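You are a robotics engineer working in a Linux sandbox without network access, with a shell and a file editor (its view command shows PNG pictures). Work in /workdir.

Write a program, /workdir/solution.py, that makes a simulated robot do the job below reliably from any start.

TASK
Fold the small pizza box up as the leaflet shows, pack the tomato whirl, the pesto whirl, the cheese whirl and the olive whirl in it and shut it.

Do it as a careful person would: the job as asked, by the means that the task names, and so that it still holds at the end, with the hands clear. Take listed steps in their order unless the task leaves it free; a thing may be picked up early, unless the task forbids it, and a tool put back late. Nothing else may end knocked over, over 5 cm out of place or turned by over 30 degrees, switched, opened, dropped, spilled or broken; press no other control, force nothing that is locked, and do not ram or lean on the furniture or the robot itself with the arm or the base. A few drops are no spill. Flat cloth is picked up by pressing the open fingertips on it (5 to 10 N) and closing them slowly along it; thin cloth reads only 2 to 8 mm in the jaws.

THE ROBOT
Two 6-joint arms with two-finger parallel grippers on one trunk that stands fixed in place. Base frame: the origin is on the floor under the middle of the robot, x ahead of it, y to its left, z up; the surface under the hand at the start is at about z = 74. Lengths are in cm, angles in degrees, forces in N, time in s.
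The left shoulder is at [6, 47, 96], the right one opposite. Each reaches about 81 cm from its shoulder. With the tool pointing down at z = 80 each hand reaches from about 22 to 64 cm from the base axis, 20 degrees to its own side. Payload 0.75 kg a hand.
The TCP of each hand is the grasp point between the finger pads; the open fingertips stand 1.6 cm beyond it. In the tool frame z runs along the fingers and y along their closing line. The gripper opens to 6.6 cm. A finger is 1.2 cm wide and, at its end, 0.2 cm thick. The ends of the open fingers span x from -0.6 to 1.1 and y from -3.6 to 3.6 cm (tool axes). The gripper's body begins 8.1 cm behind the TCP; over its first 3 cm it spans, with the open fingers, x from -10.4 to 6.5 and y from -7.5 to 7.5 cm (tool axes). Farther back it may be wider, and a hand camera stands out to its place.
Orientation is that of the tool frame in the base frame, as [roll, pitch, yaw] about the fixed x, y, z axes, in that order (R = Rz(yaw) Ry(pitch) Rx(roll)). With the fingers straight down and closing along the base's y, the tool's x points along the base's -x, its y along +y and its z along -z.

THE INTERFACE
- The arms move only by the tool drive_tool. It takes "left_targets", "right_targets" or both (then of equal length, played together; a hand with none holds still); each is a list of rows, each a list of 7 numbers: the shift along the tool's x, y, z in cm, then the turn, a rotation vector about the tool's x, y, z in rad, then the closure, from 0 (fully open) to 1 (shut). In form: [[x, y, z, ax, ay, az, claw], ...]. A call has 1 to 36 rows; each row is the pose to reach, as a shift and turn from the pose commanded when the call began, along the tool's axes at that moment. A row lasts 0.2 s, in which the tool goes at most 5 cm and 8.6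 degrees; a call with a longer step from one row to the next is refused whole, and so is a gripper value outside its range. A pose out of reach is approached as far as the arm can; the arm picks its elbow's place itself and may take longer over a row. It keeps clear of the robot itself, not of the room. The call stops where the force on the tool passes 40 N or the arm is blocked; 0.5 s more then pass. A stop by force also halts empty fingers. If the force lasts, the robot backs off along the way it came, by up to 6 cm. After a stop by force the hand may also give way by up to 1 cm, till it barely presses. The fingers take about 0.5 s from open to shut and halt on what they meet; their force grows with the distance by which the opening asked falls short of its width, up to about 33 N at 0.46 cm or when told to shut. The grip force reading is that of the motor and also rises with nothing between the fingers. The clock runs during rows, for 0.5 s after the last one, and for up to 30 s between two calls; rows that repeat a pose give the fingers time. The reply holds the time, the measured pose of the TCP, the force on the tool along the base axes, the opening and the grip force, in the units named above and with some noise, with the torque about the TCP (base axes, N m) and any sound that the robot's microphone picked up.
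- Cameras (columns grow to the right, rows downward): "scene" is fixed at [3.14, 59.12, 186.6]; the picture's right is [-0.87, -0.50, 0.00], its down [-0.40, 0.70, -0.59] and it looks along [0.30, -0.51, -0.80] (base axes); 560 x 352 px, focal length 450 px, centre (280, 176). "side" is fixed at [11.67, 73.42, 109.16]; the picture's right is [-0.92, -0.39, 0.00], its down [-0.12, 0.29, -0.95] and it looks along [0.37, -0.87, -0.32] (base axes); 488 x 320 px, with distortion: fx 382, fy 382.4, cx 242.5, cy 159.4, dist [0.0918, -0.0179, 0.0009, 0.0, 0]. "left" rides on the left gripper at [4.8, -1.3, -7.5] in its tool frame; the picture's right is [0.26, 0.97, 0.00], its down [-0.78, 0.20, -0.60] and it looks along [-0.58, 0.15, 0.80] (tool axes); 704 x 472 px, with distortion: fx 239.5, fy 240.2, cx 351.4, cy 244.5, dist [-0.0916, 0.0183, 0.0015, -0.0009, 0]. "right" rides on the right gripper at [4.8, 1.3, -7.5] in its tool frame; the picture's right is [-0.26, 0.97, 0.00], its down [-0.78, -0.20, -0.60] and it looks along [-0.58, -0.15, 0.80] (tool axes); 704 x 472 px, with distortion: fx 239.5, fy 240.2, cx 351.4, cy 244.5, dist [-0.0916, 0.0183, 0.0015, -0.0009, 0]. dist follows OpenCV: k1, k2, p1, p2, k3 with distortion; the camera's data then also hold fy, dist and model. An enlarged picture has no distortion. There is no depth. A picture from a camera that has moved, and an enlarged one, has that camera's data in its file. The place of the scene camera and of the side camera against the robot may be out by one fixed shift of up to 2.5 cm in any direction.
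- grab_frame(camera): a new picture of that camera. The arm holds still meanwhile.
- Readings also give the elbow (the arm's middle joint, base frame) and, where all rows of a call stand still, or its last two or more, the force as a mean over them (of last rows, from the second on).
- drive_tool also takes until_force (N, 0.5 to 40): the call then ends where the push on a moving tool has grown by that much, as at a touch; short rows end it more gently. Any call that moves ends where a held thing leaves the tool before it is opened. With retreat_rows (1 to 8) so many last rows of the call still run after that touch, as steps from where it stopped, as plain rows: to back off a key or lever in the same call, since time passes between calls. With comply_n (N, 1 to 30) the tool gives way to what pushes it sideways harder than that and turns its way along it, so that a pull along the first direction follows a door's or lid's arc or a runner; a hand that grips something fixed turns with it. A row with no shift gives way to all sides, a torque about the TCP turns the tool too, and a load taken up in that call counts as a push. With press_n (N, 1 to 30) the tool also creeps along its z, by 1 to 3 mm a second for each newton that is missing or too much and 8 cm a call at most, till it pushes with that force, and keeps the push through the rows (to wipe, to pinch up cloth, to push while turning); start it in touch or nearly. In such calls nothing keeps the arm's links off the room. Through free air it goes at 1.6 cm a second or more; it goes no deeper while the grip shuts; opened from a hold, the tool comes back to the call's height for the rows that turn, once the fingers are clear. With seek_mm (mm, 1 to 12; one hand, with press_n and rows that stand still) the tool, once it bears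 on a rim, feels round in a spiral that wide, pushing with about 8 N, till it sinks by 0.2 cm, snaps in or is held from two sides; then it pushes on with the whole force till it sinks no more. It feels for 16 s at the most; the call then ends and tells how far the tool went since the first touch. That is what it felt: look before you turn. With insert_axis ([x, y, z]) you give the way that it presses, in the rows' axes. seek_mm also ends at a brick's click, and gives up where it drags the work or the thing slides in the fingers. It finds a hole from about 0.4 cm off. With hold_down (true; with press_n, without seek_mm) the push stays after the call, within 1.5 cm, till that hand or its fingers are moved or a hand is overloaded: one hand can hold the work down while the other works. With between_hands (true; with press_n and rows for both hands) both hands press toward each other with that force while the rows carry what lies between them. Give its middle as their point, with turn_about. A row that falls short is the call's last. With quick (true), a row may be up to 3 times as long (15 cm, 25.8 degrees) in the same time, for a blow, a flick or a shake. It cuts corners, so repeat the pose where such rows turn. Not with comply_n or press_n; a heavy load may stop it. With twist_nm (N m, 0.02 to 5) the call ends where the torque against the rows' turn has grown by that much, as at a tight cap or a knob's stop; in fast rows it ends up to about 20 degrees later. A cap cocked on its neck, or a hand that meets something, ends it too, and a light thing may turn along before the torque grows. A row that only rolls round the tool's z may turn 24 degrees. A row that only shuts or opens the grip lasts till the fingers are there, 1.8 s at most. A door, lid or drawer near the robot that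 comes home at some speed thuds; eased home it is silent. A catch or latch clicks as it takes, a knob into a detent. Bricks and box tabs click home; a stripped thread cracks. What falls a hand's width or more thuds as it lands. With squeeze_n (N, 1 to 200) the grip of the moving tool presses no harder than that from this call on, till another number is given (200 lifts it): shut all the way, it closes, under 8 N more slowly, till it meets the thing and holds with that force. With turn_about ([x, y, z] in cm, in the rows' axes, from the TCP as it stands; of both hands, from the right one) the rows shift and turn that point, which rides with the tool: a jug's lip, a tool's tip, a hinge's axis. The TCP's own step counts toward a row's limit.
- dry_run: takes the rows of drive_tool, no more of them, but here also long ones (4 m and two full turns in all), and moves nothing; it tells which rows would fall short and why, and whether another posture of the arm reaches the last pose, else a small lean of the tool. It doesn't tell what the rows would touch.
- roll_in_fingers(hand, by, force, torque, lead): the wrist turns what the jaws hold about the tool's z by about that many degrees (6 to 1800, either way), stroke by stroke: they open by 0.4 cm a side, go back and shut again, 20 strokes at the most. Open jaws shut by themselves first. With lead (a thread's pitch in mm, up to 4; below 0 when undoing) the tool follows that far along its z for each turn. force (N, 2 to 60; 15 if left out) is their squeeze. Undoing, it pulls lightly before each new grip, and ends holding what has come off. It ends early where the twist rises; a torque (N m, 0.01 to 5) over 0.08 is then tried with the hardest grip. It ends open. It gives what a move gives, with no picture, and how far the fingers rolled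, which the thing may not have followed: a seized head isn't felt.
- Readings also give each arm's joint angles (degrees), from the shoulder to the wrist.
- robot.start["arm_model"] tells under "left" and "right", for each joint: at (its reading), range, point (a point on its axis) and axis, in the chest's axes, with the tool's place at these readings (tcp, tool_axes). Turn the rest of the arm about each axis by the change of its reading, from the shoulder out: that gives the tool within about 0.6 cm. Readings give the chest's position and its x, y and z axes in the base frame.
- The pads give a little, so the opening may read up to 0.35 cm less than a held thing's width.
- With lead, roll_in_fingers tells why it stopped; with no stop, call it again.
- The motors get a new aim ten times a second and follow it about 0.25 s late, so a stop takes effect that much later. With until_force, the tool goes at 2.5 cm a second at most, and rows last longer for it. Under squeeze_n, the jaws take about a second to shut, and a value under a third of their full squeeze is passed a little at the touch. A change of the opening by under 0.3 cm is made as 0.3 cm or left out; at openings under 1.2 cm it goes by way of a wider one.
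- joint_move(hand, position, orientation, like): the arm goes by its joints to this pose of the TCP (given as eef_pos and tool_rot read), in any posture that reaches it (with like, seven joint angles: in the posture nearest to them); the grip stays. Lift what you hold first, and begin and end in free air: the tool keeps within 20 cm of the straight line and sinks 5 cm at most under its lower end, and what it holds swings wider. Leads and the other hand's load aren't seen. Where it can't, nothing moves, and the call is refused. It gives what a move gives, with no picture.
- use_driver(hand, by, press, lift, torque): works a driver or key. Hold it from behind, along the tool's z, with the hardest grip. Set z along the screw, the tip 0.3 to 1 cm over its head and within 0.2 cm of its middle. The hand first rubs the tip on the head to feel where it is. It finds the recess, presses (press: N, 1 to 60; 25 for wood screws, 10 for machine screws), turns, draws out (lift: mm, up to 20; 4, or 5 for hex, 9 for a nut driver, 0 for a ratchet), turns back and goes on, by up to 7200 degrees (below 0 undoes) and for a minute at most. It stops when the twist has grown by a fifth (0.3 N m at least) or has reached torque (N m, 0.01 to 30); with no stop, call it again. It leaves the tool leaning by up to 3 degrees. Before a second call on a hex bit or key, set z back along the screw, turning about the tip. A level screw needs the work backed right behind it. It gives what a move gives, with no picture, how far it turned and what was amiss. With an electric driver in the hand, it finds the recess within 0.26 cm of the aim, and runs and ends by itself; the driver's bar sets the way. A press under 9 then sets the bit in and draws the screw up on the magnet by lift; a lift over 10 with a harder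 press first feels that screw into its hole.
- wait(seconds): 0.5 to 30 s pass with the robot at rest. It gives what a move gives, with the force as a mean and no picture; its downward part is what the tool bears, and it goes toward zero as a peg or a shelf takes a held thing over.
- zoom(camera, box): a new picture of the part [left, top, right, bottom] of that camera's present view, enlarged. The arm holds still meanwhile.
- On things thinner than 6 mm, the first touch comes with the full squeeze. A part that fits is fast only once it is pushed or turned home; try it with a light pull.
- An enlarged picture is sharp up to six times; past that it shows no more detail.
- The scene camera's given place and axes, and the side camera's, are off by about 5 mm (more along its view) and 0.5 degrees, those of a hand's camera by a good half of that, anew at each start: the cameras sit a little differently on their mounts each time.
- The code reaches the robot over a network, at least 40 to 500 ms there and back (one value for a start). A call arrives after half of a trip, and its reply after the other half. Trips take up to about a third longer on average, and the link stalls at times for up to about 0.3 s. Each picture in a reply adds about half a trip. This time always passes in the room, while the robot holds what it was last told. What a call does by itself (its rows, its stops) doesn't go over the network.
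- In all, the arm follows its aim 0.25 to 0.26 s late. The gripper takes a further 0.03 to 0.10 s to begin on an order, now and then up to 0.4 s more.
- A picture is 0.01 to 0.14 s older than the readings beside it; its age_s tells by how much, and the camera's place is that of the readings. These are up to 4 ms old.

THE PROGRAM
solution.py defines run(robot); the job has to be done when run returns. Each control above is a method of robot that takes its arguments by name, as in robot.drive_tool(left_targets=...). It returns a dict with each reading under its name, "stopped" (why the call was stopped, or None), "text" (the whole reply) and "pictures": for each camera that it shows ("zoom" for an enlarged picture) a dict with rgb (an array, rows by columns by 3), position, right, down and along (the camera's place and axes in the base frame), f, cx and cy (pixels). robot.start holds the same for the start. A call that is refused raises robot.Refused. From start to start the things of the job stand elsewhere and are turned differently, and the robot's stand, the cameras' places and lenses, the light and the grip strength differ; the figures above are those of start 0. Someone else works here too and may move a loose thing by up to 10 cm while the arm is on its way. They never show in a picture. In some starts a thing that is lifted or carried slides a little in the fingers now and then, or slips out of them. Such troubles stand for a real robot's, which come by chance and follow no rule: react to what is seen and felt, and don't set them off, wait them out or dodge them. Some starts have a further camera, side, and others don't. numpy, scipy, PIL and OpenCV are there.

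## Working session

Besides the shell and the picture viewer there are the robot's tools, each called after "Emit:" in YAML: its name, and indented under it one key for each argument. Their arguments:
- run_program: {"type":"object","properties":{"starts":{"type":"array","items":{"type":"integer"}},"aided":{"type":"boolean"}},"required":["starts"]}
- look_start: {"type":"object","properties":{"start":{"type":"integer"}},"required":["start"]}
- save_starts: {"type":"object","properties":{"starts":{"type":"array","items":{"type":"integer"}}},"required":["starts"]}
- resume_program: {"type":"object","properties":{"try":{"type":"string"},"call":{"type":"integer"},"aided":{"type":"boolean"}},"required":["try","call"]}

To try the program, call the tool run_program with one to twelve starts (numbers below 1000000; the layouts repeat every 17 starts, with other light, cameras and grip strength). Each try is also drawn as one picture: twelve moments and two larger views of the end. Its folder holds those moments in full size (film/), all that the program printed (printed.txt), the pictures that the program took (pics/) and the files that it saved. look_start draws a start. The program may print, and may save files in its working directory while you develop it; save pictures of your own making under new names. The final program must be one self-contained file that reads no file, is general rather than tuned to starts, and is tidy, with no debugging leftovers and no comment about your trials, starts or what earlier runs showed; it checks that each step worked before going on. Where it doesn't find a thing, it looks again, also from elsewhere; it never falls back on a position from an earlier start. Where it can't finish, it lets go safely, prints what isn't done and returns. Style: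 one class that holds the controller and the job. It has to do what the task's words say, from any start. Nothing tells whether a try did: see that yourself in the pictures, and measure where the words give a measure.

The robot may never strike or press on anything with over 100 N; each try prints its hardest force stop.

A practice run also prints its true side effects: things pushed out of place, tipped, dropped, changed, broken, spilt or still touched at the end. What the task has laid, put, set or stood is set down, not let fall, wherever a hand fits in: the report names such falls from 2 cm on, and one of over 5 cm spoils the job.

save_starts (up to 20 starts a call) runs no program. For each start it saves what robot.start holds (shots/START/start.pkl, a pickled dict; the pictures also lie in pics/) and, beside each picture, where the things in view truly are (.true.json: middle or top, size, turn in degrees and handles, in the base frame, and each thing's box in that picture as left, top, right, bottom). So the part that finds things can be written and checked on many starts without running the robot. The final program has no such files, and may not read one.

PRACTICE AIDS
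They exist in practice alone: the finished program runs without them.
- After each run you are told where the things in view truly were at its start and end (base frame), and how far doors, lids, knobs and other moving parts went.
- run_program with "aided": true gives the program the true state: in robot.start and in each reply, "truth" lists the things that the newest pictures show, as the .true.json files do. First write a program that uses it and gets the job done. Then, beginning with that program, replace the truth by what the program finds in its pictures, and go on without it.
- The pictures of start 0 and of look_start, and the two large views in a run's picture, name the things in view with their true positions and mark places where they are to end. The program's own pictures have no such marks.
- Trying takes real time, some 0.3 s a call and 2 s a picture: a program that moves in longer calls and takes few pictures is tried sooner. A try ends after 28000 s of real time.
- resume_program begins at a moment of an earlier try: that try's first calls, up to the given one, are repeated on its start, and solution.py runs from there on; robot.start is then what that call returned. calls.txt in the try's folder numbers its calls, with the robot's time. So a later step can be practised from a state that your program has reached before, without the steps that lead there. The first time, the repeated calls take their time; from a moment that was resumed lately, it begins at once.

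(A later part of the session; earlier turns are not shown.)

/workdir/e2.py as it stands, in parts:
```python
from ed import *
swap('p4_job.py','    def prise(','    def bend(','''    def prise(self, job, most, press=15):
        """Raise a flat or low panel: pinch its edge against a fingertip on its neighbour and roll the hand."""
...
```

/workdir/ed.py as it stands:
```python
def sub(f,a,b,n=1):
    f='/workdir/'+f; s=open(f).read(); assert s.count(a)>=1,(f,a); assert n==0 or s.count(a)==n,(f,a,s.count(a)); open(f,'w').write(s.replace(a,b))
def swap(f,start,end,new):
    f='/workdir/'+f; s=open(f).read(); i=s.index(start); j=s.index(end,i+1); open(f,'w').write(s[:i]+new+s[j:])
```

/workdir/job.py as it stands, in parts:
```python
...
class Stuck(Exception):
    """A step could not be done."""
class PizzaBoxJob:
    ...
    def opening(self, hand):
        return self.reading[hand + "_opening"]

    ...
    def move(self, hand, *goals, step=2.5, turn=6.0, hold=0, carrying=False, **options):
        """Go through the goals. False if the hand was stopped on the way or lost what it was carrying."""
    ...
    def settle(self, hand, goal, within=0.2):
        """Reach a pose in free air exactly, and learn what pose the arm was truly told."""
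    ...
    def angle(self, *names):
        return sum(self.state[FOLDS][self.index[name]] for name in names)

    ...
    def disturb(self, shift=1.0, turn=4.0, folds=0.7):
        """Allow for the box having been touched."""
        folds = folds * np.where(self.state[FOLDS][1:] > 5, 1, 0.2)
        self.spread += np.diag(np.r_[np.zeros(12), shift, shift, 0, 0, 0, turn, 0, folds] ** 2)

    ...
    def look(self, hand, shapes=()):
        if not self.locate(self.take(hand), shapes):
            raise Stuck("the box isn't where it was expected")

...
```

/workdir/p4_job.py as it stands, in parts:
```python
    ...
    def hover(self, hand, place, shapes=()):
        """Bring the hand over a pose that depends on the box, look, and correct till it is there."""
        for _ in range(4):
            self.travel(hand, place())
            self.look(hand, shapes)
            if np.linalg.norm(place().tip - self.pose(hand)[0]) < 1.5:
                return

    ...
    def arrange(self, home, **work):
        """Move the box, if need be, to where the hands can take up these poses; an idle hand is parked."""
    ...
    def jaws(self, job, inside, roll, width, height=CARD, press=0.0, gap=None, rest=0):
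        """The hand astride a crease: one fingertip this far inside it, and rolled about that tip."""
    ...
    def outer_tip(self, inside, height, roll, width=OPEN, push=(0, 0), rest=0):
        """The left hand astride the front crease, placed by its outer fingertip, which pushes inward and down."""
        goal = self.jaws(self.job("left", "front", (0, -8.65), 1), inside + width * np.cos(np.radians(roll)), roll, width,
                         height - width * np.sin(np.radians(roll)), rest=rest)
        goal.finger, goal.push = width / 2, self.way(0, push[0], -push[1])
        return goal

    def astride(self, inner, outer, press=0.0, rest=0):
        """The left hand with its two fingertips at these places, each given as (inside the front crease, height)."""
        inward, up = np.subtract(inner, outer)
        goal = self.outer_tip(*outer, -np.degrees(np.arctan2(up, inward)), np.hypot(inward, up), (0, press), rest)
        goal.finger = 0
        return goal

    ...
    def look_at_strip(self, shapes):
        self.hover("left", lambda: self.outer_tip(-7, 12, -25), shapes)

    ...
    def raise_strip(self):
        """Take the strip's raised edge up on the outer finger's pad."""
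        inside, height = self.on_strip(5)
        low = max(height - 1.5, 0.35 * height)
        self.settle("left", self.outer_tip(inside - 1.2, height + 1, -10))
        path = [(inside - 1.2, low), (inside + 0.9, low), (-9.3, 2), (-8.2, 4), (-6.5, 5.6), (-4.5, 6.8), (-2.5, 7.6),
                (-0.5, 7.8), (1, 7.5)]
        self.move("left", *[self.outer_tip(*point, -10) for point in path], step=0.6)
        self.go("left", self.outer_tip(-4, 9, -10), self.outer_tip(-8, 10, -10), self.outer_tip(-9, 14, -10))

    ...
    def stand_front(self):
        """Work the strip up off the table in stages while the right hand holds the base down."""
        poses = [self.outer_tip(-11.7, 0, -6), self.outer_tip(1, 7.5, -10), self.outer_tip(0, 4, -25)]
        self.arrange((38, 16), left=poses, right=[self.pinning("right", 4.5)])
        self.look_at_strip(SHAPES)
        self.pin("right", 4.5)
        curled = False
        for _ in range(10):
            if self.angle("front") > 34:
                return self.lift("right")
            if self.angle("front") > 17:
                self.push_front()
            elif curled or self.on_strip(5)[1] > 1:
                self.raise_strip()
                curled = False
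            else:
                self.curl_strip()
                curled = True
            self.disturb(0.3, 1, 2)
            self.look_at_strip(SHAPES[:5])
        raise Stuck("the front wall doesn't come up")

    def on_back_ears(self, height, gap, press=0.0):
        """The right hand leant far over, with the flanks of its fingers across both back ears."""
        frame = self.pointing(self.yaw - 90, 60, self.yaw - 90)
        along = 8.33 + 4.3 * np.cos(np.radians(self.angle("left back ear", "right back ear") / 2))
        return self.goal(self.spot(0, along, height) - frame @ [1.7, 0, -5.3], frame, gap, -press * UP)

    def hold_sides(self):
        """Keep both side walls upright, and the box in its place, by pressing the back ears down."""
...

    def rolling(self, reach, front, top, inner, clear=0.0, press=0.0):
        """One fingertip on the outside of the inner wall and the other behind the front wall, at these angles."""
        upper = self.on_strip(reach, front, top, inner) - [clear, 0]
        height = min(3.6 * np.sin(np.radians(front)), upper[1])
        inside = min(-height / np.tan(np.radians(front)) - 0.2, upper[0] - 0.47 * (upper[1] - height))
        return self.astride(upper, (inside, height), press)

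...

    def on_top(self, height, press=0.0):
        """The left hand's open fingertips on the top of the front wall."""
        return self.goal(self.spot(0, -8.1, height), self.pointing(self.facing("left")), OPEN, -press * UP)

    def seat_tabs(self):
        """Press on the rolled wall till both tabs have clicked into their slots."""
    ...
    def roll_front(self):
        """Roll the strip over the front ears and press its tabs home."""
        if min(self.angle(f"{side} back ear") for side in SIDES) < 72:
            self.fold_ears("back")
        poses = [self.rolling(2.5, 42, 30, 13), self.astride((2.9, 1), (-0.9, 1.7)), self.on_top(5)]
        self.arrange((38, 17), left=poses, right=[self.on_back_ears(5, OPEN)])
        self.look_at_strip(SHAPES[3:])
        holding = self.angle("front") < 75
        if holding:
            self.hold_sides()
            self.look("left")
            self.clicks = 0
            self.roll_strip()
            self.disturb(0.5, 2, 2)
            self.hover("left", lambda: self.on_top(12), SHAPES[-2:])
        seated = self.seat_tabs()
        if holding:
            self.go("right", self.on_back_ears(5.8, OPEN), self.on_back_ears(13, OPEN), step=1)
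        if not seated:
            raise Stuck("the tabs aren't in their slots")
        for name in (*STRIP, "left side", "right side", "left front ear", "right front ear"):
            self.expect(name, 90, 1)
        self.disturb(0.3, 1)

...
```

```bash
cd /workdir; for d in runs/077* runs/078*; do echo $d; grep -v 'left the tool' $d/log.txt | tail -n +8 | cut -c1-170; done
```

```text
runs/077_start6
   330 hold_sides r at -0.4,3.7,3.6 e -0.4,0.4,-0.2 w4.0/4.0 g1 F-1,-7,24 | rs=92 ls=92 rfe=88 lfe=88 @=36.0,19.4,180 tilt1
 331 look l ok 60/133  box 35.6,18.9,180 e(-0.4,-0.5,-0) lbe=84/75
   332 settle l at 0.2,-16.6,6.5 e 0.2,-0.1,-0.3 w3.4/3.4 g0 F2,-0,4 | @=36.0,19.4,180
   334 ab l at -0.2,-8.5,5.1 e -0.2,-0.5,0.1 w3.4/3.4 g0 F8,8,-6 | rfe=90 fr=90 to=16 in=50 lfe=90 @=36.1,19.4,180
   335 ab l at -0.3,-7.9,4.9 e -0.3,-0.1,0.3 w3.1/2.9 g0 F-4,4,-1 | to=31 in=59
   336 ab l at -0.3,-7.8,4.5 e -0.3,-0.0,0.2 w2.5/2.5 g2 F-0,2,0 | to=28 in=90
   337 release r at 0.1,3.6,5.3 e 0.1,0.3,-1.0 w6.0/6.0 g0 F6,10,-10 | rbe=81 rs=83 ls=87 rfe=92 @=36.0,19.3,180
   339 ab l at -0.5,-7.7,4.6 e -0.5,0.2,0.7 w1.9/2.0 g7 F-0,1,2 | ls=85 rfe=89 in=104 @=36.1,19.1,180
   340 ab l at -0.3,-7.4,3.5 e -0.3,0.2,0.2 w2.6/2.5 g1 F-6,5,5 | rs=85 to=32 in=109
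   341 ab l at -0.3,-7.2,2.5 e -0.3,0.2,-0.0 w3.0/3.0 g2 F-3,2,8 | in=115
   342 ab l at -0.1,-7.6,1.2 e -0.1,0.0,-0.1 w3.7/3.9 g2 F-8,7,5 | rfe=91 to=25 @=36.0,19.6,180
SAVED over at call 342
   343 ab l at -0.0,-7.7,1.2 e -0.0,0.1,-0.2 w3.6/3.2 g12 F-5,5,5 | in=118
   344 ab l at 0.1,-7.9,1.0 e 0.1,-0.0,-0.2 w3.4/2.8 g10 F6,-4,-5 | to=23 @=35.9,19.7,180
   345 ab l at 0.1,-7.9,1.0 e 0.1,0.0,-0.3 w3.2/2.4 g11 F9,-7,-6 | in=120 @=35.8,19.9,180
   346 ab l at 0.2,-8.2,0.9 e 0.2,-0.1,-0.3 w3.1/1.9 g10 F7,-7,-8 | ba=-2 in=122 @=35.8,20.1,180 tilt1
   347 ab l at 0.2,-8.2,0.9 e 0.2,-0.1,-0.4 w3.0/1.5 g12 F8,-7,-9 | lbe=74 in=124 @=35.8,20.1,180 tilt2
   348 ab l at 0.4,-8.4,0.9 e 0.4,-0.1,-0.4 w2.9/1.1 g11 F9,-8,-9 | rbe=78 lbe=72 @=35.7,20.2,180 tilt2
   349 ab l at 0.3,-8.5,0.9 e 0.3,-0.2,-0.4 w2.9/0.7 g11 F8,-6,-7 | rbe=76 lbe=70 @=35.7,20.4,180 tilt2
SAVED pinch at call 349
   350 ab l at 0.3,-8.4,1.0 e 0.3,-0.1,-0.2 w3.0/0.0 g8 F-1,-1,-9 | 
   351 ab l at 0.5,-8.6,0.4 e 0.5,-0.3,-0.4 w2.9/0.0 g6 F2,-3,22 | ba=0 @=35.5,20.5,180
   352 ab l at -0.0,-9.7,10.2 e -0.0,-0.0,0.2 w6.6/6.6 g0 F0,0,-8 | rs=72 ls=82 rfe=81 fr=52 to=14 in=74 lfe=81 @=36.1,20.2,180
 354 look l ok 19/98 [19, -1, 17, -2] box 35.7,19.7,179 e(-0.4,-0.5,-1) fr=45/52 to=36/14 in=59/74 rs=90/72 rbe=84/76 ls=91/82 lbe=84/70
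False
runs/078_start3
   273 hold_sides r at -0.0,3.5,3.7 e -0.0,0.2,-0.0 w3.9/4.0 g0 F-8,-11,25 | rs=92 rfe=88 fr=36 ls=89 lfe=85 @=35.8,19.3,180
 274 look l ok 64/126  box 35.9,19.4,179 e(0.1,0.1,-1) 
   277 ab l at -0.1,-8.7,5.0 e -0.1,-0.7,-0.0 w3.3/3.4 g0 F5,10,-4 | rfe=90 fr=91 to=27 lfe=90 in=28 @=35.8,19.3,179
   278 ab l at -0.2,-8.0,4.6 e -0.2,-0.2,0.0 w3.0/2.9 g1 F-0,4,-3 | to=62
   279 ab l at -0.4,-7.8,4.7 e -0.4,-0.0,0.5 w2.5/2.5 g2 F-4,2,4 | to=70 in=32
   280 ab l at -0.4,-7.9,4.2 e -0.4,0.0,0.3 w2.0/2.0 g2 F0,-0,1 | fr=89 to=96
   281 ab l at -0.2,-7.5,3.4 e -0.2,0.1,0.1 w2.4/2.5 g2 F-9,6,9 | to=98 in=43
   282 ab l at -0.2,-7.2,2.5 e -0.2,0.1,0.0 w3.1/3.0 g0 F-5,4,7 | in=45
   283 ab l at -0.2,-7.5,1.3 e -0.2,0.2,-0.1 w3.8/3.9 g1 F-9,6,6 | in=56
   284 release r at 0.4,3.4,5.7 e 0.4,0.1,-0.6 w6.0/6.0 g0 F10,15,-10 | rs=90 rbe=79 in=52 lbe=79 @=35.8,19.7,180
SAVED over at call 284
   286 ab l at -0.1,-7.7,1.1 e -0.1,0.1,-0.2 w3.1/3.2 g3 F-2,3,2 | in=62 @=35.8,19.5,180 tilt1
   288 ab l at 0.2,-8.0,1.0 e 0.2,-0.1,-0.3 w2.8/2.8 g4 F10,-8,-7 | ba=2 to=92 in=68 @=35.5,19.8,180 tilt2
   289 ab l at 0.2,-8.1,1.2 e 0.2,-0.1,-0.1 w2.4/2.4 g7 F7,-7,1 | to=88 in=75 @=35.4,19.9,179 tilt2
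   290 ab l at 0.2,-8.3,1.2 e 0.2,-0.2,-0.1 w2.0/1.9 g0 F2,-3,-8 | rs=88 ba=0 to=70 in=107 @=35.4,19.5,179
   291 ab l at 0.2,-8.4,1.0 e 0.2,-0.2,-0.2 w1.6/1.5 g0 F6,-4,-7 | 
   293 ab l at 0.1,-8.5,1.0 e 0.1,-0.3,-0.2 w1.4/1.1 g1 F5,-3,-6 | @=35.5,19.7,179
   294 ab l at 0.2,-8.6,1.0 e 0.2,-0.2,-0.3 w0.8/0.7 g21 F7,-6,0 | in=110 @=35.5,19.6,179
SAVED pinch at call 294
   295 ab l at 0.2,-8.5,1.1 e 0.2,-0.1,-0.2 w0.8/0.0 g20 F2,-2,-4 | @=35.4,19.6,179
   296 ab l at 0.2,-8.6,0.9 e 0.2,-0.3,0.1 w0.8/0.0 g21 F-5,4,25 | to=76 in=104 @=35.5,19.6,179
   297 ab l at -0.3,-9.8,9.9 e -0.3,-0.1,-0.1 w6.6/6.6 g0 F0,1,-10 | in=102 @=35.5,19.6,180
 299 look l ok 46/110 [17, 46] box 35.8,19.6,179 e(0.3,0.0,-1) fr=89/90 to=81/77 in=94/102
   !! 301 ['heard: click, click']
   301 seat_tabs l at 0.1,-8.2,5.4 e 0.1,-0.1,0.0 w6.6/6.6 g0 F-4,4,27 | to=89 in=90
   302 seat_tabs l at 0.0,-8.1,12.4 e -0.0,0.0,0.0 w6.6/6.6 g0 F-0,0,-9 | 
 303 look l ok 41/100 [18, 41] box 35.8,19.6,179 e(0.3,0.0,-1) fr=89/89 to=82/89 in=95/90
True
```

```bash
cd /workdir && cat ed.py
python3 - <<'E'
from ed import *
swap('p4_job.py','    def rolling(self','    def on_top(self','''    def rolling(self, front, swing, radius, press=0.0, clear=0.0):
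        """One fingertip behind the front wall and the other on the inner wall, swung round the wall's top crease."""
        wall, beyond = np.radians(front), np.radians(front + swing)
        upper = np.array([-5.1 * np.cos(wall) - radius * np.cos(beyond) - clear,
                          CARD / 2 + 5.1 * np.sin(wall) + radius * np.sin(beyond)])
        height = min(3.6 * np.sin(wall), upper[1])
        inside = min(-height / np.tan(wall) - 0.2, upper[0] - 0.47 * (upper[1] - height))
        return self.astride(upper, (inside, height), press)

    def roll_strip(self):
        """Push the strip over in a widening spiral, which folds its top crease; then the sides are held by it."""
        front, swing = self.angle("front"), self.angle("top") + 0.68 * self.angle("inner") - 4
        start = self.rolling(front, swing, 2.2, clear=2)
        self.settle("left", self.goal(start.tip + 3 * UP, start.frame, start.gap))
        stages = ((front, 0, 2.15, 0), (65, 20, 2.15, 0), (88, 28, 2.2, 0), (90, 50, 2.3, 1), (90, 75, 2.4, 3), (90, 100, 2.55, 5))
        self.go("left", start, *[self.rolling(wall, max(turn, swing), radius, press) for wall, turn, radius, press in stages],
                step=0.6, turn=3)
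        self.go("right", self.on_back_ears(5.6, 4.6), self.on_back_ears(7.5, 6), self.on_back_ears(13, OPEN), step=0.8)
        for goal in (self.rolling(90, 120, 2.75, 6), self.rolling(90, 131, 3.1, 4), self.rolling(90, 136, 3.9, 3),
                     self.astride((2.9, 1), (-0.9, 1.7), 3)):
            self.go("left", goal, step=0.6, turn=3)

    def pinch_wall(self):
        """Close the jaws on the inner wall till its tabs are over their slots, and stroke it down."""
        job = self.job("left", "front", (0, -8.65), 1)
        for inside, roll in zip(np.linspace(2.6, 1.1, 6), np.linspace(11, 2, 6)):
            height = 1 + 0.25 * (2.6 - inside)
            width = (inside + 0.15) * np.cos(np.radians(roll)) + (5.25 - height) * np.sin(np.radians(roll))
            self.go("left", self.jaws(job, inside, roll, width, height, 3, max(width - 0.3, 1.4)), hold=2, squeeze_n=16)
        self.go("left", self.jaws(job, 0.8, 0, 0.9, 1.5, gap=0), hold=6, squeeze_n=8)
        if self.opening("left") < 1.3:
            self.move("left", self.jaws(job, 0.8, 0, 0.9, 1.2, 10, 0), self.jaws(job, 0.8, 0, 0.9, 0.8, 13, 0), step=0.3, hold=3)
        self.arms["left"].gap = self.opening("left")
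        self.go("left", self.astride((1.8, 1.2), (-1, 1.2)), self.astride((2.3, 1.5), (-4.3, 1.5), rest=2),
                self.astride((2.3, 10), (-4.3, 10)), step=1.5, squeeze_n=200)

''')
swap('p4_job.py','        poses = [self.rolling(2.5','        for name in (*STRIP, "left side"','''        poses = [self.rolling(42, 10, 2.2, clear=2), self.astride((2.9, 1), (-0.9, 1.7)), self.on_top(5)]
        self.arrange((38, 17), left=poses, right=[self.on_back_ears(5, OPEN)])
        self.look_at_strip(SHAPES[3:])
        if self.angle("front") < 75:
            self.hold_sides()
            self.look("left")
            self.clicks = 0
            self.roll_strip()
            self.pinch_wall()
            self.disturb(1, 3, 2)
            self.hover("left", lambda: self.on_top(12), SHAPES[-2:])
        if not self.seat_tabs():
            raise Stuck("the tabs aren't in their slots")
''')
sub('p4_job.py','''        path = [(inside - 1.2, low), (inside + 0.9, low), (-9.3, 2), (-8.2, 4), (-6.5, 5.6), (-4.5, 6.8), (-2.5, 7.6),
                (-0.5, 7.8), (1, 7.5)]''','''        path = [(inside - 1.2, low), (inside + 0.7, low), (-9.7, 1.6), (-9.2, 2.8), (-8.1, 4.9), (-6.4, 6.8), (-4.2, 8.2),
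                (-1.8, 8.9), (0.5, 8.9)]''')
sub('p4_job.py','self.outer_tip(-4, 9, -10), self.outer_tip(-8, 10, -10)','self.outer_tip(-4, 9.5, -10), self.outer_tip(-8, 10, -10)')
sub('p4_job.py','self.outer_tip(1, 7.5, -10), self.outer_tip(0, 4, -25)','self.outer_tip(0.5, 8.9, -10), self.outer_tip(0, 4, -25)')
E
./gx '074*' s4 'd.roll_front()'
```

```text
def sub(f,a,b,n=1):
    f='/workdir/'+f; s=open(f).read(); assert s.count(a)>=1,(f,a); assert n==0 or s.count(a)==n,(f,a,s.count(a)); open(f,'w').write(s.replace(a,b))
def swap(f,start,end,new):
    f='/workdir/'+f; s=open(f).read(); i=s.index(start); j=s.index(end,i+1); open(f,'w').write(s[:i]+new+s[j:])
{'074_start0': 277, '074_start1': 264, '074_start12': 307, '074_start13': 394, '074_start2': 248, '074_start3': 261, '074_start6': 319}
```

Emit:
resume_program:
  try: "074_start6"
  call: 319
  aided: true

```text
start 6: the program ran to its end; ended at 675 s after 31 calls; force stops 0; side effects: none; picture: runs/079_start6/film.png
truly, at the start (base frame, cm): small pizza box middle [41.1, 9.7, 74.1], turned 151.0 degrees; tomato whirl middle [28.7, -32.3, 75.5], turned -98.0 degrees; small pizza box inside top [41.1, 9.5, 74.3], turned 151.0 degrees; pesto whirl middle [27.5, -40.8, 75.5], turned -28.0 degrees; cheese whirl middle [37.2, -33.5, 75.5], turned 42.0 degrees; olive whirl middle [36.0, -42.0, 75.5], turned 112.0 degrees; small baking tray middle [32.4, -37.2, 74.5], turned -98.0 degrees; small pizza box back wall middle [35.7, -0.1, 74.1], turned to -0.0 degrees (shut 90.0, open 0.0); small pizza box right back ear middle [26.4, 5.1, 74.1], turned to 0.0 degrees (shut 90.0, open 0.0); small pizza box right lid wing middle [21.9, -5.1, 74.1], turned to 0.0 degrees (shut 90.0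, open 0.0); small pizza box lid middle [30.5, -9.5, 74.1], turned to 0.0 degrees (shut 90.0, open 0.0); small pizza box left lid wing middle [38.8, -14.5, 74.1], turned to 0.0 degrees (shut 90.0, open 0.0); small pizza box left back ear middle [45.1, -5.3, 74.1], turned to 0.0 degrees (shut 90.0, open 0.0); small pizza box right side middle [31.8, 14.9, 74.1], turned to -0.0 degrees (shut 90.0, open 0.0); small pizza box lid flap middle [25.5, -18.4, 74.1], turned to 0.0 degrees (shut 90.0, open 0.0); small pizza box left side middle [50.5, 4.5, 74.1], turned to -0.0 degrees (shut 90.0, open 0.0)
truly, at the end (base frame, cm): small pizza box middle [35.7, 20.3, 74.2], turned 180.0 degrees; tomato whirl middle [28.7, -32.3, 75.5], turned -98.0 degrees; small pizza box inside top [35.7, 20.1, 74.3], turned 180.0 degrees; pesto whirl middle [27.5, -40.8, 75.5], turned -28.0 degrees; cheese whirl middle [37.2, -33.5, 75.5], turned 42.0 degrees; olive whirl middle [36.0, -42.0, 75.5], turned 112.0 degrees; small pizza box inner wall middle [35.8, 30.3, 80.3], turned to 70.4 degrees (shut 90.0, open 0.0); small pizza box wall top middle [35.9, 32.2, 78.5], turned to 20.1 degrees (shut 90.0, open 0.0); small pizza box left back ear middle [41.4, 11.3, 77.1], turned to 76.2 degrees (shut 90.0, open 0.0); small pizza box right back ear middle [29.4, 11.6, 77.4], turned to 80.8 degrees (shut 90.0, open 0.0); small pizza box left front ear middle [41.5, 29.0, 77.1], turned to 81.2 degrees (shut 90.0, open 0.0); small pizza box front wall middle [35.8, 30.6, 76.2], turned to 51.6 degrees (shut 90.0, open 0.0); small pizza box right front ear middle [29.6, 29.1, 77.5], turned to 80.8 degrees (shut 90.0, open 0.0); small pizza box back wall middle [35.7, 9.1, 74.2], turned to -0.0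 degrees (shut 90.0, open 0.0); small pizza box left side middle [44.3, 20.2, 76.7], turned to 82.1 degrees (shut 90.0, open 0.0); small pizza box right side middle [26.8, 20.4, 76.6], turned to 72.2 degrees (shut 90.0, open 0.0)
truly, parts that move: small pizza box back wall turns from 90 (shut) to 0 (open) degrees: -0 at the start, -1.8 to 1.8 on the way, -0 at the end; small pizza box right back ear turns from 90 (shut) to 0 (open) degrees: 0 at the start, 0 to 84.2 on the way, 80.8 at the end; small pizza box right lid wing turns from 90 (shut) to 0 (open) degrees: 0 at the start, 0 to 0.3 on the way, 0.3 at the end; small pizza box lid turns from 90 (shut) to 0 (open) degrees: 0 at the start, 0 to 0 on the way, 0 at the end; small pizza box left lid wing turns from 90 (shut) to 0 (open) degrees: 0 at the start, 0 to 0.3 on the way, 0.3 at the end; small pizza box left back ear turns from 90 (shut) to 0 (open) degrees: 0 at the start, 0 to 82.2 on the way, 76.2 at the end; small pizza box right side turns from 90 (shut) to 0 (open) degrees: -0 at the start, -0 to 92 on the way, 72.2 at the end; small pizza box lid flap turns from 90 (shut) to 0 (open) degrees: 0 at the start, 0 to 0.1 on the way, 0.1 at the end
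```

```bash
cd /workdir; for d in runs/079*; do echo $d; grep -v 'left the tool' $d/log.txt | tail -n +8 | cut -c1-170; done
```

```text
runs/079_start6
   330 hold_sides r at -0.4,3.6,3.6 e -0.4,0.3,-0.1 w4.0/4.0 g1 F-6,-11,24 | rbe=79 rs=92 ls=92 rfe=88 lfe=88 @=36.1,19.4,180
 331 look l ok 60/134  box 35.7,18.9,180 e(-0.4,-0.5,-0) lbe=84/75
   335 roll_strip l at -0.3,-7.5,4.4 e -0.3,-0.0,0.2 w3.0/3.0 g1 F0,3,-1 | rfe=90 fr=90 to=46 in=67 lfe=90
   336 roll_strip r at 0.2,3.6,11.0 e 0.2,0.2,-0.8 w6.6/6.6 g0 F5,7,-8 | rbe=81 rs=87 ls=87 @=36.0,19.3,179
   337 roll_strip l at -0.2,-7.4,3.7 e -0.2,0.2,0.0 w2.6/2.6 g1 F-4,2,8 | rs=85 ls=85 fr=88 in=94 @=35.9,18.9,180
   338 roll_strip l at -0.2,-7.3,3.3 e -0.2,0.2,0.1 w2.6/2.5 g1 F-7,4,8 | in=100
   339 roll_strip l at -0.3,-7.1,2.5 e -0.3,0.3,0.0 w3.0/2.9 g1 F-5,3,6 | to=44 in=104 @=35.9,19.0,180
   340 roll_strip l at -0.1,-7.7,1.2 e -0.1,-0.1,-0.2 w3.9/3.9 g2 F-9,8,5 | to=38 in=101 @=35.9,19.7,180
   341 pinch_wall l at -0.1,-7.8,1.1 e -0.1,-0.0,-0.2 w3.6/3.2 g14 F-6,5,5 | to=30 in=111 @=35.9,19.6,180
   342 pinch_wall l at 0.1,-8.0,1.1 e 0.1,-0.1,-0.2 w3.1/2.8 g14 F8,-8,-7 | ba=2 fr=90 in=116 @=35.8,19.8,180 tilt2
   343 pinch_wall l at 0.2,-8.1,1.1 e 0.2,-0.2,-0.3 w3.0/2.4 g14 F9,-6,-7 | @=35.6,20.0,180 tilt1
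   344 pinch_wall l at 0.1,-8.2,1.1 e 0.1,-0.1,-0.3 w3.0/1.9 g16 F9,-7,-7 | ba=-2 in=118 @=35.6,20.1,180 tilt1
   345 pinch_wall l at 0.2,-8.3,1.1 e 0.2,-0.1,-0.3 w3.0/1.5 g16 F9,-7,-7 | @=35.6,20.1,180 tilt2
   346 pinch_wall l at 0.2,-8.4,1.1 e 0.2,-0.2,-0.3 w3.0/1.4 g16 F10,-7,-7 | to=28 @=35.6,20.3,180 tilt4
   347 pinch_wall l at 0.0,-8.3,1.5 e 0.0,-0.0,0.0 w3.0/0.0 g7 F9,-6,-7 | @=35.8,20.2,180 tilt6
   348 pinch_wall l at -0.1,-9.7,10.1 e -0.1,-0.0,0.1 w6.6/6.6 g0 F-0,-0,-8 | ba=0 rs=72 ls=82 rfe=81 fr=52 to=20 in=70 lfe=81 @=35.7,20.3,180
 350 look l ok 27/112 [27, 5, 27, 6] box 35.4,19.8,179 e(-0.3,-0.5,-1) fr=47/52 to=37/20 in=59/70 rs=90/72 ls=91/82 lbe=84/76
Traceback (most recent call last):
  File "/workdir/dev.py", line 102, in run
    try: f(robot)
  File "solution.py", line 8, in run
    d.roll_front()
  File "/workdir/job.py", line 1251, in roll_front
    raise Stuck("the tabs aren't in their slots")
job.Stuck: the tabs aren't in their slots
```

```bash
cd /workdir && grep -rn "def crease_top" -A 22 old/ | head -60; ls runs | tr '\n' ' '
```

```text
old/v2/p4_job.py:305:    def crease_top(self, job):
old/v2/p4_job.py-306-        """Bend the strip at its upper crease, pushing toward the lower one so that this stays as it is."""
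old/v2/p4_job.py-307-        hand, first = job.hand, np.array([self.angle(name) for name in ("front", "top", "inner")])
old/v2/p4_job.py-308-        start = self.on_strip(2, *first)
old/v2/p4_job.py-309-        above = self.outer_tip(job, start[0] - 1.5, start[1] + 3, -25)
old/v2/p4_job.py-310-        self.settle(hand, above.tip, above.frame)
old/v2/p4_job.py-311-        self.move(hand, self.outer_tip(job, start[0] - 1, start[1], -25))
old/v2/p4_job.py-312-        for part in np.linspace(0, 1, 7):
old/v2/p4_job.py-313-            point = self.on_strip(2, *(first + part * ([12, 97, 27] - first)))
old/v2/p4_job.py-314-            self.move(hand, self.outer_tip(job, *point, -25, push=min(1, 2 * part) * 10 * self.unit(point * [-1, 1])), step=0.4)
old/v2/p4_job.py-315-            self.note('top', hand)
old/v2/p4_job.py-316-        self.move(hand, self.outer_tip(job, start[0] - 1, start[1], -25), self.outer_tip(job, start[0] - 1.5, start[1] + 4, -25))
old/v2/p4_job.py-317-        self.note('free', hand)
old/v2/p4_job.py-318-
old/v2/p4_job.py-319-    def stand_front(self, job):
old/v2/p4_job.py-320-        """Push the front wall upright once, so that it stays half raised."""
old/v2/p4_job.py-321-        def behind_wall(angle, clear=0.0):
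old/v2/p4_job.py-322-            sine, cosine = np.sin(np.radians(angle)), np.cos(np.radians(angle))
old/v2/p4_job.py-323-            return self.outer_tip(job, -4 * cosine - CARD / 2 * sine - clear, 4 * sine, -25)
old/v2/p4_job.py-324-
old/v2/p4_job.py-325-        first = self.angle("front")
old/v2/p4_job.py-326-        above = self.outer_tip(job, self.strip_edge()[0] - 2, self.strip_edge()[1] + 1, -25)
old/v2/p4_job.py-327-        self.settle(job.hand, above.tip, above.frame, OPEN)
--
old/p4_job.py:305:    def crease_top(self, job):
old/p4_job.py-306-        """Bend the strip at its upper crease, pushing toward the lower one so that this stays as it is."""
old/p4_job.py-307-        hand, first = job.hand, np.array([self.angle(name) for name in ("front", "top", "inner")])
old/p4_job.py-308-        start = self.on_strip(2, *first)
old/p4_job.py-309-        above = self.outer_tip(job, start[0] - 1.5, start[1] + 3, -25)
old/p4_job.py-310-        self.settle(hand, above.tip, above.frame)
old/p4_job.py-311-        self.move(hand, self.outer_tip(job, start[0] - 1, start[1], -25))
old/p4_job.py-312-        for part in np.linspace(0, 1, 7):
old/p4_job.py-313-            point = self.on_strip(2, *(first + part * ([12, 97, 27] - first)))
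old/p4_job.py-314-            self.move(hand, self.outer_tip(job, *point, -25, push=min(1, 2 * part) * 10 * self.unit(point * [-1, 1])), step=0.4)
old/p4_job.py-315-            self.note('top', hand)
old/p4_job.py-316-        self.move(hand, self.outer_tip(job, start[0] - 1, start[1], -25), self.outer_tip(job, start[0] - 1.5, start[1] + 4, -25))
old/p4_job.py-317-        self.note('free', hand)
old/p4_job.py-318-
old/p4_job.py-319-    def stand_front(self, job):
old/p4_job.py-320-        """Push the front wall upright once, so that it stays half raised."""
old/p4_job.py-321-        def behind_wall(angle, clear=0.0):
old/p4_job.py-322-            sine, cosine = np.sin(np.radians(angle)), np.cos(np.radians(angle))
old/p4_job.py-323-            return self.outer_tip(job, -4 * cosine - CARD / 2 * sine - clear, 4 * sine, -25)
old/p4_job.py-324-
old/p4_job.py-325-        first = self.angle("front")
old/p4_job.py-326-        above = self.outer_tip(job, self.strip_edge()[0] - 2, self.strip_edge()[1] + 1, -25)
old/p4_job.py-327-        self.settle(job.hand, above.tip, above.frame, OPEN)
002_start0 003_start1 004_start1 005_start1 006_start4 007_start4 008_start7 009_start7 010_start1 011_start7 012_start7 013_start7 014_start7 015_start7 016_start7 017_start7 018_start7 019_start7 020_start7 021_start7 022_start7 023_start7 024_start7 025_start7 026_start7 027_start7 028_start7 029_start24 029_start7 030_start2 030_start7 031_start7 032_start7 033_start7 034_start7 035_start7 036_start7 037_start7 038_start7 039_start7 040_start7 041_start7 042_start7 043_start7 044_start7 045_start7 046_start7 047_start7 048_start7 049_start7 050_start7 051_start7 052_start7 053_start7 054_start7 055_start7 056_start7 057_start7 058_start7 059_start7 060_start7 061_start7 062_start7 063_start7 064_start7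 065_start7 066_start7 067_start7 068_start7 069_start7 070_start7 071_start7 072_start1 072_start15 072_start6 072_start9 073_start1 073_start6 073_start9 074_start0 074_start1 074_start12 074_start13 074_start15 074_start2 074_start3 074_start6 075_start6 076_start3 077_start6 078_start3 079_start6 
```

```bash
cd /workdir && for s in 0 3; do echo "#### $s"; awk '/Trying to roll/{n++} /== 5/{exit} n>=1' runs/074_start$s/log.txt | grep -E 'roll_strip|seat|click|Trying|recover.*=' | grep -v 'left the tool' | sed -E 's/ at .* w([0-9.]+)/ w\1/' | cut -c1-120 | grep -E '=|click|Try'; done
```

```text
#### 0
Trying to roll the front wall in: the left hand was stopped.
   360 roll_strip l w2.4/2.4 g0 F1,2,-7 | rfe=90 lbe=73 fr=84 to=58 lfe=90 in=80
   361 roll_strip r w4.5/4.5 g0 F-6,-11,8 | rbe=74 lbe=76 ls=89 in=74 @=36.3,19.5,179
   362 roll_strip l w1.9/1.9 g4 F-3,-0,-5 | fr=87 to=62 in=88 @=36.3,19.5,180
   363 roll_strip l w1.4/1.5 g2 F-7,2,5 | fr=89 to=69 in=97 @=36.3,19.6,180
   364 roll_strip l w1.8/1.9 g2 F-9,8,5 | to=76 in=89
   365 roll_strip l w2.1/2.3 g2 F-5,7,7 | to=74 in=87 @=36.3,19.5,180
   366 roll_strip l w3.9/3.9 g0 F-8,6,3 | fr=87 to=69 in=80
   367 roll_strip l w3.0/3.2 g2 F-2,3,-4 | rbe=76 fr=89 in=90 @=36.3,19.5,179 tilt1
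   368 roll_strip l w2.9/2.8 g0 F8,-7,-6 | to=71 @=36.3,19.6,180 tilt1
   369 roll_strip l w2.2/2.4 g1 F8,-8,-6 | to=73 in=93
   370 roll_strip l w1.8/1.9 g3 F8,-9,-6 | lbe=78 in=97 @=36.3,19.5,180 tilt2
   372 recover r w4.4/4.5 g0 F8,14,11 | lbe=76 to=71 in=103 @=36.4,19.6,180 tilt2
   375 recover r w4.5/4.5 g0 F4,9,12 | rbe=73 lbe=73 ls=92 in=108 @=36.4,19.6,179 tilt1
   377 roll_strip l w1.1/0.7 g5 F7,-7,-4 | @=36.4,19.6,179 tilt2
   379 roll_strip l w1.0/0.0 g6 F2,-3,11 | rbe=70 lbe=69 to=69 @=36.3,19.6,180
   380 roll_strip l w6.6/6.6 g0 F-1,1,-9 | rfe=88 fr=52 to=55 lfe=88 in=64 @=36.3,19.7,180 tilt2
Trying to roll the front wall in: the tabs aren't in their slots.
   428 roll_strip l w2.4/2.4 g3 F-4,5,-0 | fr=84 to=56 in=72
   430 recover l w2.4/2.4 g2 F5,0,8 | rbe=86 lbe=86 to=60 @=36.8,19.8,181
   431 roll_strip r w4.5/4.5 g0 F1,0,2 | @=36.8,19.9,181
   434 recover r w4.5/4.5 g0 F7,10,13 | lbe=84 fr=87 to=53 in=95 @=36.8,19.8,180
   435 roll_strip l w1.9/2.0 g5 F-5,2,-5 | @=36.8,19.8,180 tilt1
   437 recover r w4.5/4.5 g0 F2,3,16 | rbe=84 to=60 in=98 @=36.8,19.8,180
   439 recover r w4.5/4.5 g0 F-4,-3,18 | to=66
   440 roll_strip l w1.5/1.5 g2 F-4,0,3 | in=96
   441 roll_strip l w1.9/1.9 g1 F-8,5,4 | to=68 in=94
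   442 roll_strip l w2.4/2.4 g1 F-4,3,6 | in=92
   443 roll_strip l w3.9/3.9 g0 F-8,8,3 | in=87
   444 roll_strip l w3.2/3.2 g1 F-0,0,0 | @=36.8,19.9,180 tilt1
   445 roll_strip l w2.8/2.8 g0 F9,-8,-7 | rbe=86 fr=90 in=94 @=36.8,19.8,180 tilt1
   446 roll_strip l w2.4/2.4 g1 F9,-10,-6 | to=70 in=96 @=36.8,19.9,180 tilt2
   447 roll_strip l w1.9/1.9 g1 F7,-7,-7 | lbe=86 in=98
   448 roll_strip l w1.4/1.5 g4 F10,-9,-7 | ba=3 in=104 @=36.8,19.9,180 tilt3
   450 recover r w4.5/4.5 g1 F2,5,15 | in=111 @=36.8,19.9,180 tilt2
   454 roll_strip l w0.9/0.0 g8 F4,-4,12 | rbe=84 ba=0 lbe=81 @=36.7,19.9,181
   455 roll_strip l w6.6/6.6 g0 F-1,1,-7 | in=94
   460 seat_tabs l w6.6/6.6 g0 F-6,2,28 | to=80 in=67
   461 seat_tabs l w6.6/6.6 g0 F-2,0,-7 | to=76
   465 recover r w4.5/4.5 g0 F9,10,14 | to=81 in=60
   470 seat_tabs l w6.6/6.6 g0 F2,-1,40 | rbe=82 lbe=79 fr=86 to=82 in=56
   471 seat_tabs l w6.6/6.6 g0 F-2,-0,-8 | to=79 in=58
Trying to roll the front wall in: the tabs aren't in their slots.
   492 roll_strip l w2.3/2.4 g4 F-5,6,-2 | lbe=79 fr=84 to=54 in=81 @=37.1,20.0,180
   493 roll_strip r w4.5/4.5 g0 F-8,-10,5 | rbe=80 @=37.3,19.9,181
   495 recover r w4.4/4.5 g0 F-3,-3,18 | rfe=90 fr=86 to=62 in=84
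   496 roll_strip l w1.9/1.9 g2 F-1,-1,-6 | in=88
   498 recover r w4.5/4.5 g0 F6,8,14 | lbe=77 fr=88 to=66 in=97
   500 recover r w4.5/4.5 g0 F5,7,15 | rbe=77 lbe=75 in=100 @=37.3,20.0,181
   502 roll_strip l w1.8/1.9 g2 F-9,8,4 | to=68 in=96
   503 roll_strip l w2.5/2.3 g1 F-9,7,5 | in=90
   504 roll_strip l w3.8/3.9 g0 F-9,8,2 | in=85
   506 recover r w4.5/4.5 g0 F5,6,14 | in=89 @=37.3,20.0,181 tilt1
   507 roll_strip l w3.1/3.2 g2 F7,-4,-3 | ba=2 to=70
   508 roll_strip l w2.8/2.8 g0 F7,-7,-6 | in=92 @=37.3,20.0,181 tilt2
   509 roll_strip l w2.2/2.4 g1 F10,-10,-7 | in=95
   510 roll_strip l w2.0/1.9 g0 F9,-9,-7 | to=72
   512 recover r w4.5/4.5 g0 F6,8,15 | in=102
   513 roll_strip l w1.5/1.5 g4 F11,-8,-7 | @=37.3,20.0,181 tilt3
   516 recover r w4.5/4.5 g0 F4,9,13 | rbe=75 lbe=73 fr=90 to=70 in=110 @=37.3,20.1,181 tilt1
   517 roll_strip l w1.1/1.1 g0 F6,-4,-6 | in=108
   520 roll_strip l w0.8/0.0 g20 F-7,3,21 | rbe=73 ba=0 lbe=70 to=73 @=37.3,20.1,181
   521 roll_strip l w6.6/6.6 g0 F-1,1,-9 | to=75 in=104 @=37.3,20.1,181 tilt1
   !! 527 ['heard: click, click']
   527 seat_tabs l w6.6/6.6 g0 F4,0,29 | ba=0 to=90 in=89 @=37.3,20.1,181
#### 3
Trying to roll the front wall in: the tabs aren't in their slots.
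   340 roll_strip l w2.4/2.4 g1 F-2,2,-6 | rbe=70 rfe=90 fr=85 to=57 lfe=90 in=83
   341 roll_strip r w4.4/4.5 g0 F-2,-4,6 | ls=90 lbe=70 @=35.9,19.6,181 tilt1
   343 recover r w4.4/4.5 g0 F-4,-3,17 | fr=87 to=64 lbe=68 @=35.9,19.6,181
   344 roll_strip l w1.9/1.9 g2 F-1,1,-5 | to=66 @=35.9,19.6,180
   346 recover r w4.5/4.5 g0 F4,7,13 | rbe=65 to=71 ls=92 in=91 lbe=65 @=36.0,19.7,180
   347 roll_strip l w1.5/1.5 g2 F-6,3,5 | in=93
   348 roll_strip l w1.8/1.9 g1 F-10,8,4 | to=73 in=91
   349 roll_strip l w2.2/2.3 g1 F-8,7,9 | in=89
   350 roll_strip l w3.8/3.9 g0 F-10,8,3 | in=82 @=36.0,19.7,180 tilt1
   351 roll_strip l w3.1/3.2 g3 F-4,5,-2 | in=86
   353 recover r w4.5/4.5 g0 F-2,1,17 | in=90
   355 roll_strip l w2.4/2.4 g1 F10,-10,-8 | ba=2 fr=89 in=93 @=36.0,19.7,180 tilt2
   356 roll_strip l w2.0/1.9 g1 F9,-9,-8 | in=96
   358 recover r w4.5/4.5 g0 F3,7,15 | to=70 in=109
   363 roll_strip l w0.8/0.0 g22 F2,-2,16 | rbe=62 ba=0 lbe=62 @=35.9,19.7,181
   364 roll_strip l w6.6/6.6 g0 F0,1,-9 | ba=2 to=73 in=106 @=35.9,19.7,181 tilt2
   !! 369 ['heard: click, click']
   369 seat_tabs l w6.5/6.6 g0 F0,1,28 | rbe=60 ba=0 to=91 in=89 lbe=60 @=35.9,19.7,181
   370 seat_tabs l w6.6/6.6 g0 F1,-1,-9 | @=35.9,19.7,181 tilt1
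```

```bash
cd /workdir && python3 - <<'E'
from ed import *
sub('p4_job.py','start = self.rolling(front, swing, 2.2, clear=2)','start = self.rolling(front, swing, 2, clear=2)')
sub('p4_job.py','((front, 0, 2.15, 0), (65, 20, 2.15, 0), (88, 28, 2.2, 0), (90, 50, 2.3, 1), (90, 75, 2.4, 3), (90, 100, 2.55, 5))','((front, 0, 2, 0), (65, 15, 1.9, 0), (88, 25, 1.8, 0), (90, 50, 1.8, 1), (90, 75, 1.9, 3), (90, 105, 2.05, 6))')
sub('p4_job.py','self.rolling(90, 120, 2.75, 6), self.rolling(90, 131, 3.1, 4)','self.rolling(90, 122, 2.2, 7), self.rolling(90, 131, 2.9, 4)')
E
./gx '074*' s4 'd.roll_front()'
```

```text
{'074_start0': 277, '074_start1': 264, '074_start12': 307, '074_start13': 394, '074_start2': 248, '074_start3': 261, '074_start6': 319}
```

Emit:
resume_program:
  try: "074_start6"
  call: 319
  aided: true

```text
start 6: the program ran to its end; ended at 685 s after 37 calls; force stops 0; side effects: none; picture: runs/080_start6/film.png
truly, at the start (base frame, cm): small pizza box middle [41.1, 9.7, 74.1], turned 151.0 degrees; tomato whirl middle [28.7, -32.3, 75.5], turned -98.0 degrees; small pizza box inside top [41.1, 9.5, 74.3], turned 151.0 degrees; pesto whirl middle [27.5, -40.8, 75.5], turned -28.0 degrees; cheese whirl middle [37.2, -33.5, 75.5], turned 42.0 degrees; olive whirl middle [36.0, -42.0, 75.5], turned 112.0 degrees; small baking tray middle [32.4, -37.2, 74.5], turned -98.0 degrees; small pizza box back wall middle [35.7, -0.1, 74.1], turned to -0.0 degrees (shut 90.0, open 0.0); small pizza box right back ear middle [26.4, 5.1, 74.1], turned to 0.0 degrees (shut 90.0, open 0.0); small pizza box right lid wing middle [21.9, -5.1, 74.1], turned to 0.0 degrees (shut 90.0, open 0.0); small pizza box lid middle [30.5, -9.5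, 74.1], turned to 0.0 degrees (shut 90.0, open 0.0); small pizza box left lid wing middle [38.8, -14.5, 74.1], turned to 0.0 degrees (shut 90.0, open 0.0); small pizza box left back ear middle [45.1, -5.3, 74.1], turned to 0.0 degrees (shut 90.0, open 0.0); small pizza box right side middle [31.8, 14.9, 74.1], turned to -0.0 degrees (shut 90.0, open 0.0); small pizza box lid flap middle [25.5, -18.4, 74.1], turned to 0.0 degrees (shut 90.0, open 0.0); small pizza box left side middle [50.5, 4.5, 74.1], turned to -0.0 degrees (shut 90.0, open 0.0)
truly, at the end (base frame, cm): small pizza box middle [36.0, 20.5, 74.2], turned 180.0 degrees; tomato whirl middle [28.7, -32.3, 75.5], turned -98.0 degrees; small pizza box inside top [36.0, 20.3, 74.3], turned 180.0 degrees; pesto whirl middle [27.5, -40.8, 75.5], turned -28.0 degrees; cheese whirl middle [37.2, -33.5, 75.5], turned 42.0 degrees; olive whirl middle [36.0, -42.0, 75.5], turned 112.0 degrees; small pizza box inner wall middle [36.0, 30.0, 80.0], turned to 65.0 degrees (shut 90.0, open 0.0); small pizza box wall top middle [36.0, 32.3, 78.5], turned to 36.6 degrees (shut 90.0, open 0.0); small pizza box left back ear middle [41.7, 11.4, 77.1], turned to 75.4 degrees (shut 90.0, open 0.0); small pizza box right back ear middle [29.7, 11.7, 77.4], turned to 79.9 degrees (shut 90.0, open 0.0); small pizza box front wall middle [36.0, 30.7, 76.2], turned to 51.8 degrees (shut 90.0, open 0.0); small pizza box left front ear middle [41.6, 29.2, 77.1], turned to 81.2 degrees (shut 90.0, open 0.0); small pizza box right front ear middle [29.8, 29.3, 77.5], turned to 81.0 degrees (shut 90.0, open 0.0); small pizza box back wall middle [35.9, 9.2, 74.2], turned to -0.0 degrees (shut 90.0, open 0.0); small pizza box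 left side middle [44.5, 20.4, 76.7], turned to 82.1 degrees (shut 90.0, open 0.0); small pizza box right side middle [27.0, 20.5, 76.6], turned to 72.3 degrees (shut 90.0, open 0.0)
truly, parts that move: small pizza box back wall turns from 90 (shut) to 0 (open) degrees: -0 at the start, -0.1 to 1.4 on the way, -0 at the end; small pizza box right back ear turns from 90 (shut) to 0 (open) degrees: 0 at the start, 0 to 83.9 on the way, 79.9 at the end; small pizza box right lid wing turns from 90 (shut) to 0 (open) degrees: 0 at the start, 0 to 0.3 on the way, 0.3 at the end; small pizza box lid turns from 90 (shut) to 0 (open) degrees: 0 at the start, 0 to 0 on the way, 0 at the end; small pizza box left lid wing turns from 90 (shut) to 0 (open) degrees: 0 at the start, 0 to 0.3 on the way, 0.3 at the end; small pizza box left back ear turns from 90 (shut) to 0 (open) degrees: 0 at the start, 0 to 82.2 on the way, 75.4 at the end; small pizza box right side turns from 90 (shut) to 0 (open) degrees: -0 at the start, -0 to 92 on the way, 72.3 at the end; small pizza box lid flap turns from 90 (shut) to 0 (open) degrees: 0 at the start, 0 to 0.1 on the way, 0.1 at the end
```

Emit:
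resume_program:
  try: "074_start3"
  call: 261
  aided: true

```text
start 3: the program ran to its end; ended at 599 s after 37 calls; force stops 0; side effects: none; picture: runs/081_start3/film.png
truly, at the start (base frame, cm): small pizza box middle [38.6, 13.1, 74.1], turned -157.0 degrees; tomato whirl middle [44.8, -29.1, 75.5], turned -89.0 degrees; small pizza box inside top [38.6, 12.9, 74.3], turned -157.0 degrees; pesto whirl middle [44.9, -37.7, 75.5], turned -19.0 degrees; cheese whirl middle [53.4, -29.0, 75.5], turned 51.0 degrees; olive whirl middle [53.5, -37.6, 75.5], turned 121.0 degrees; small baking tray middle [49.2, -33.4, 74.5], turned -89.0 degrees; small pizza box right side middle [28.7, 8.9, 74.1], turned to 0.0 degrees (shut 90.0, open 0.0); small pizza box right back ear middle [33.0, -1.4, 74.1], turned to 0.0 degrees (shut 90.0, open 0.0); small pizza box back wall middle [42.9, 2.7, 74.1], turned to -0.0 degrees (shut 90.0, open 0.0); small pizza box right front ear middle [24.3, 19.3, 74.1], turned to -0.0 degrees (shut 90.0, open 0.0); small pizza box lid flap middle [51.0, -16.6, 74.1], turned to 0.0 degrees (shut 90.0, open 0.0); small pizza box right lid wing middle [38.2, -11.2, 74.1], turned to 0.0 degrees (shut 90.0, open 0.0); small pizza box front wall middle [34.2, 23.4, 74.1], turned to -0.0 degrees (shut 90.0, open 0.0); small pizza box lid middle [47.0, -7.1, 74.1], turned to 0.0 degrees (shut 90.0, open 0.0); small pizza box wall top middle [33.1, 26.1, 74.1], turned to -0.0 degrees (shut 90.0, open 0.0)
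truly, at the end (base frame, cm): small pizza box middle [35.8, 16.7, 74.2], turned 179.0 degrees; tomato whirl middle [44.8, -29.1, 75.5], turned -89.0 degrees; small pizza box inside top [35.8, 16.5, 74.3], turned 179.0 degrees; pesto whirl middle [44.9, -37.7, 75.5], turned -19.0 degrees; cheese whirl middle [53.4, -29.0, 75.5], turned 51.0 degrees; olive whirl middle [53.5, -37.6, 75.5], turned 121.0 degrees; small pizza box inner wall middle [35.9, 31.2, 80.0], turned to 10.1 degrees (shut 90.0, open 0.0); small pizza box wall top middle [35.9, 29.5, 77.7], turned to 5.3 degrees (shut 90.0, open 0.0); small pizza box right front ear middle [29.5, 26.2, 77.4], turned to 66.6 degrees (shut 90.0, open 0.0); small pizza box front wall middle [35.9, 27.3, 75.8], turned to 39.8 degrees (shut 90.0, open 0.0); small pizza box left front ear middle [41.8, 25.8, 77.2], turned to 73.8 degrees (shut 90.0, open 0.0); small pizza box right back ear middle [29.4, 8.0, 77.4], turned to 81.6 degrees (shut 90.0, open 0.0); small pizza box left back ear middle [41.6, 8.0, 77.3], turned to 83.2 degrees (shut 90.0, open 0.0); small pizza box right side middle [26.8, 16.8, 76.6], turned to 72.0 degrees (shut 90.0, open 0.0); small pizza box left side middle [44.5, 16.6, 76.7], turned to 77.5 degrees (shut 90.0, open 0.0); small pizza box back wall middle [35.6, 5.5, 74.2], turned to -0.0 degrees (shut 90.0, open 0.0)
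truly, parts that move: small pizza box right side turns from 90 (shut) to 0 (open) degrees: 0 at the start, 0 to 90.4 on the way, 72 at the end; small pizza box right back ear turns from 90 (shut) to 0 (open) degrees: 0 at the start, 0 to 84.1 on the way, 81.6 at the end; small pizza box back wall turns from 90 (shut) to 0 (open) degrees: -0 at the start, -0.2 to 2.2 on the way, -0 at the end; small pizza box right front ear turns from 90 (shut) to 0 (open) degrees: -0 at the start, -0 to 89.2 on the way, 66.6 at the end; small pizza box lid flap turns from 90 (shut) to 0 (open) degrees: 0 at the start, 0 to 0.2 on the way, 0.2 at the end; small pizza box right lid wing turns from 90 (shut) to 0 (open) degrees: 0 at the start, 0 to 0.2 on the way, 0.2 at the end; small pizza box front wall turns from 90 (shut) to 0 (open) degrees: -0 at the start, -0 to 81 on the way, 39.8 at the end; small pizza box lid turns from 90 (shut) to 0 (open) degrees: 0 at the start, 0 to 0 on the way, -0 at the end
```

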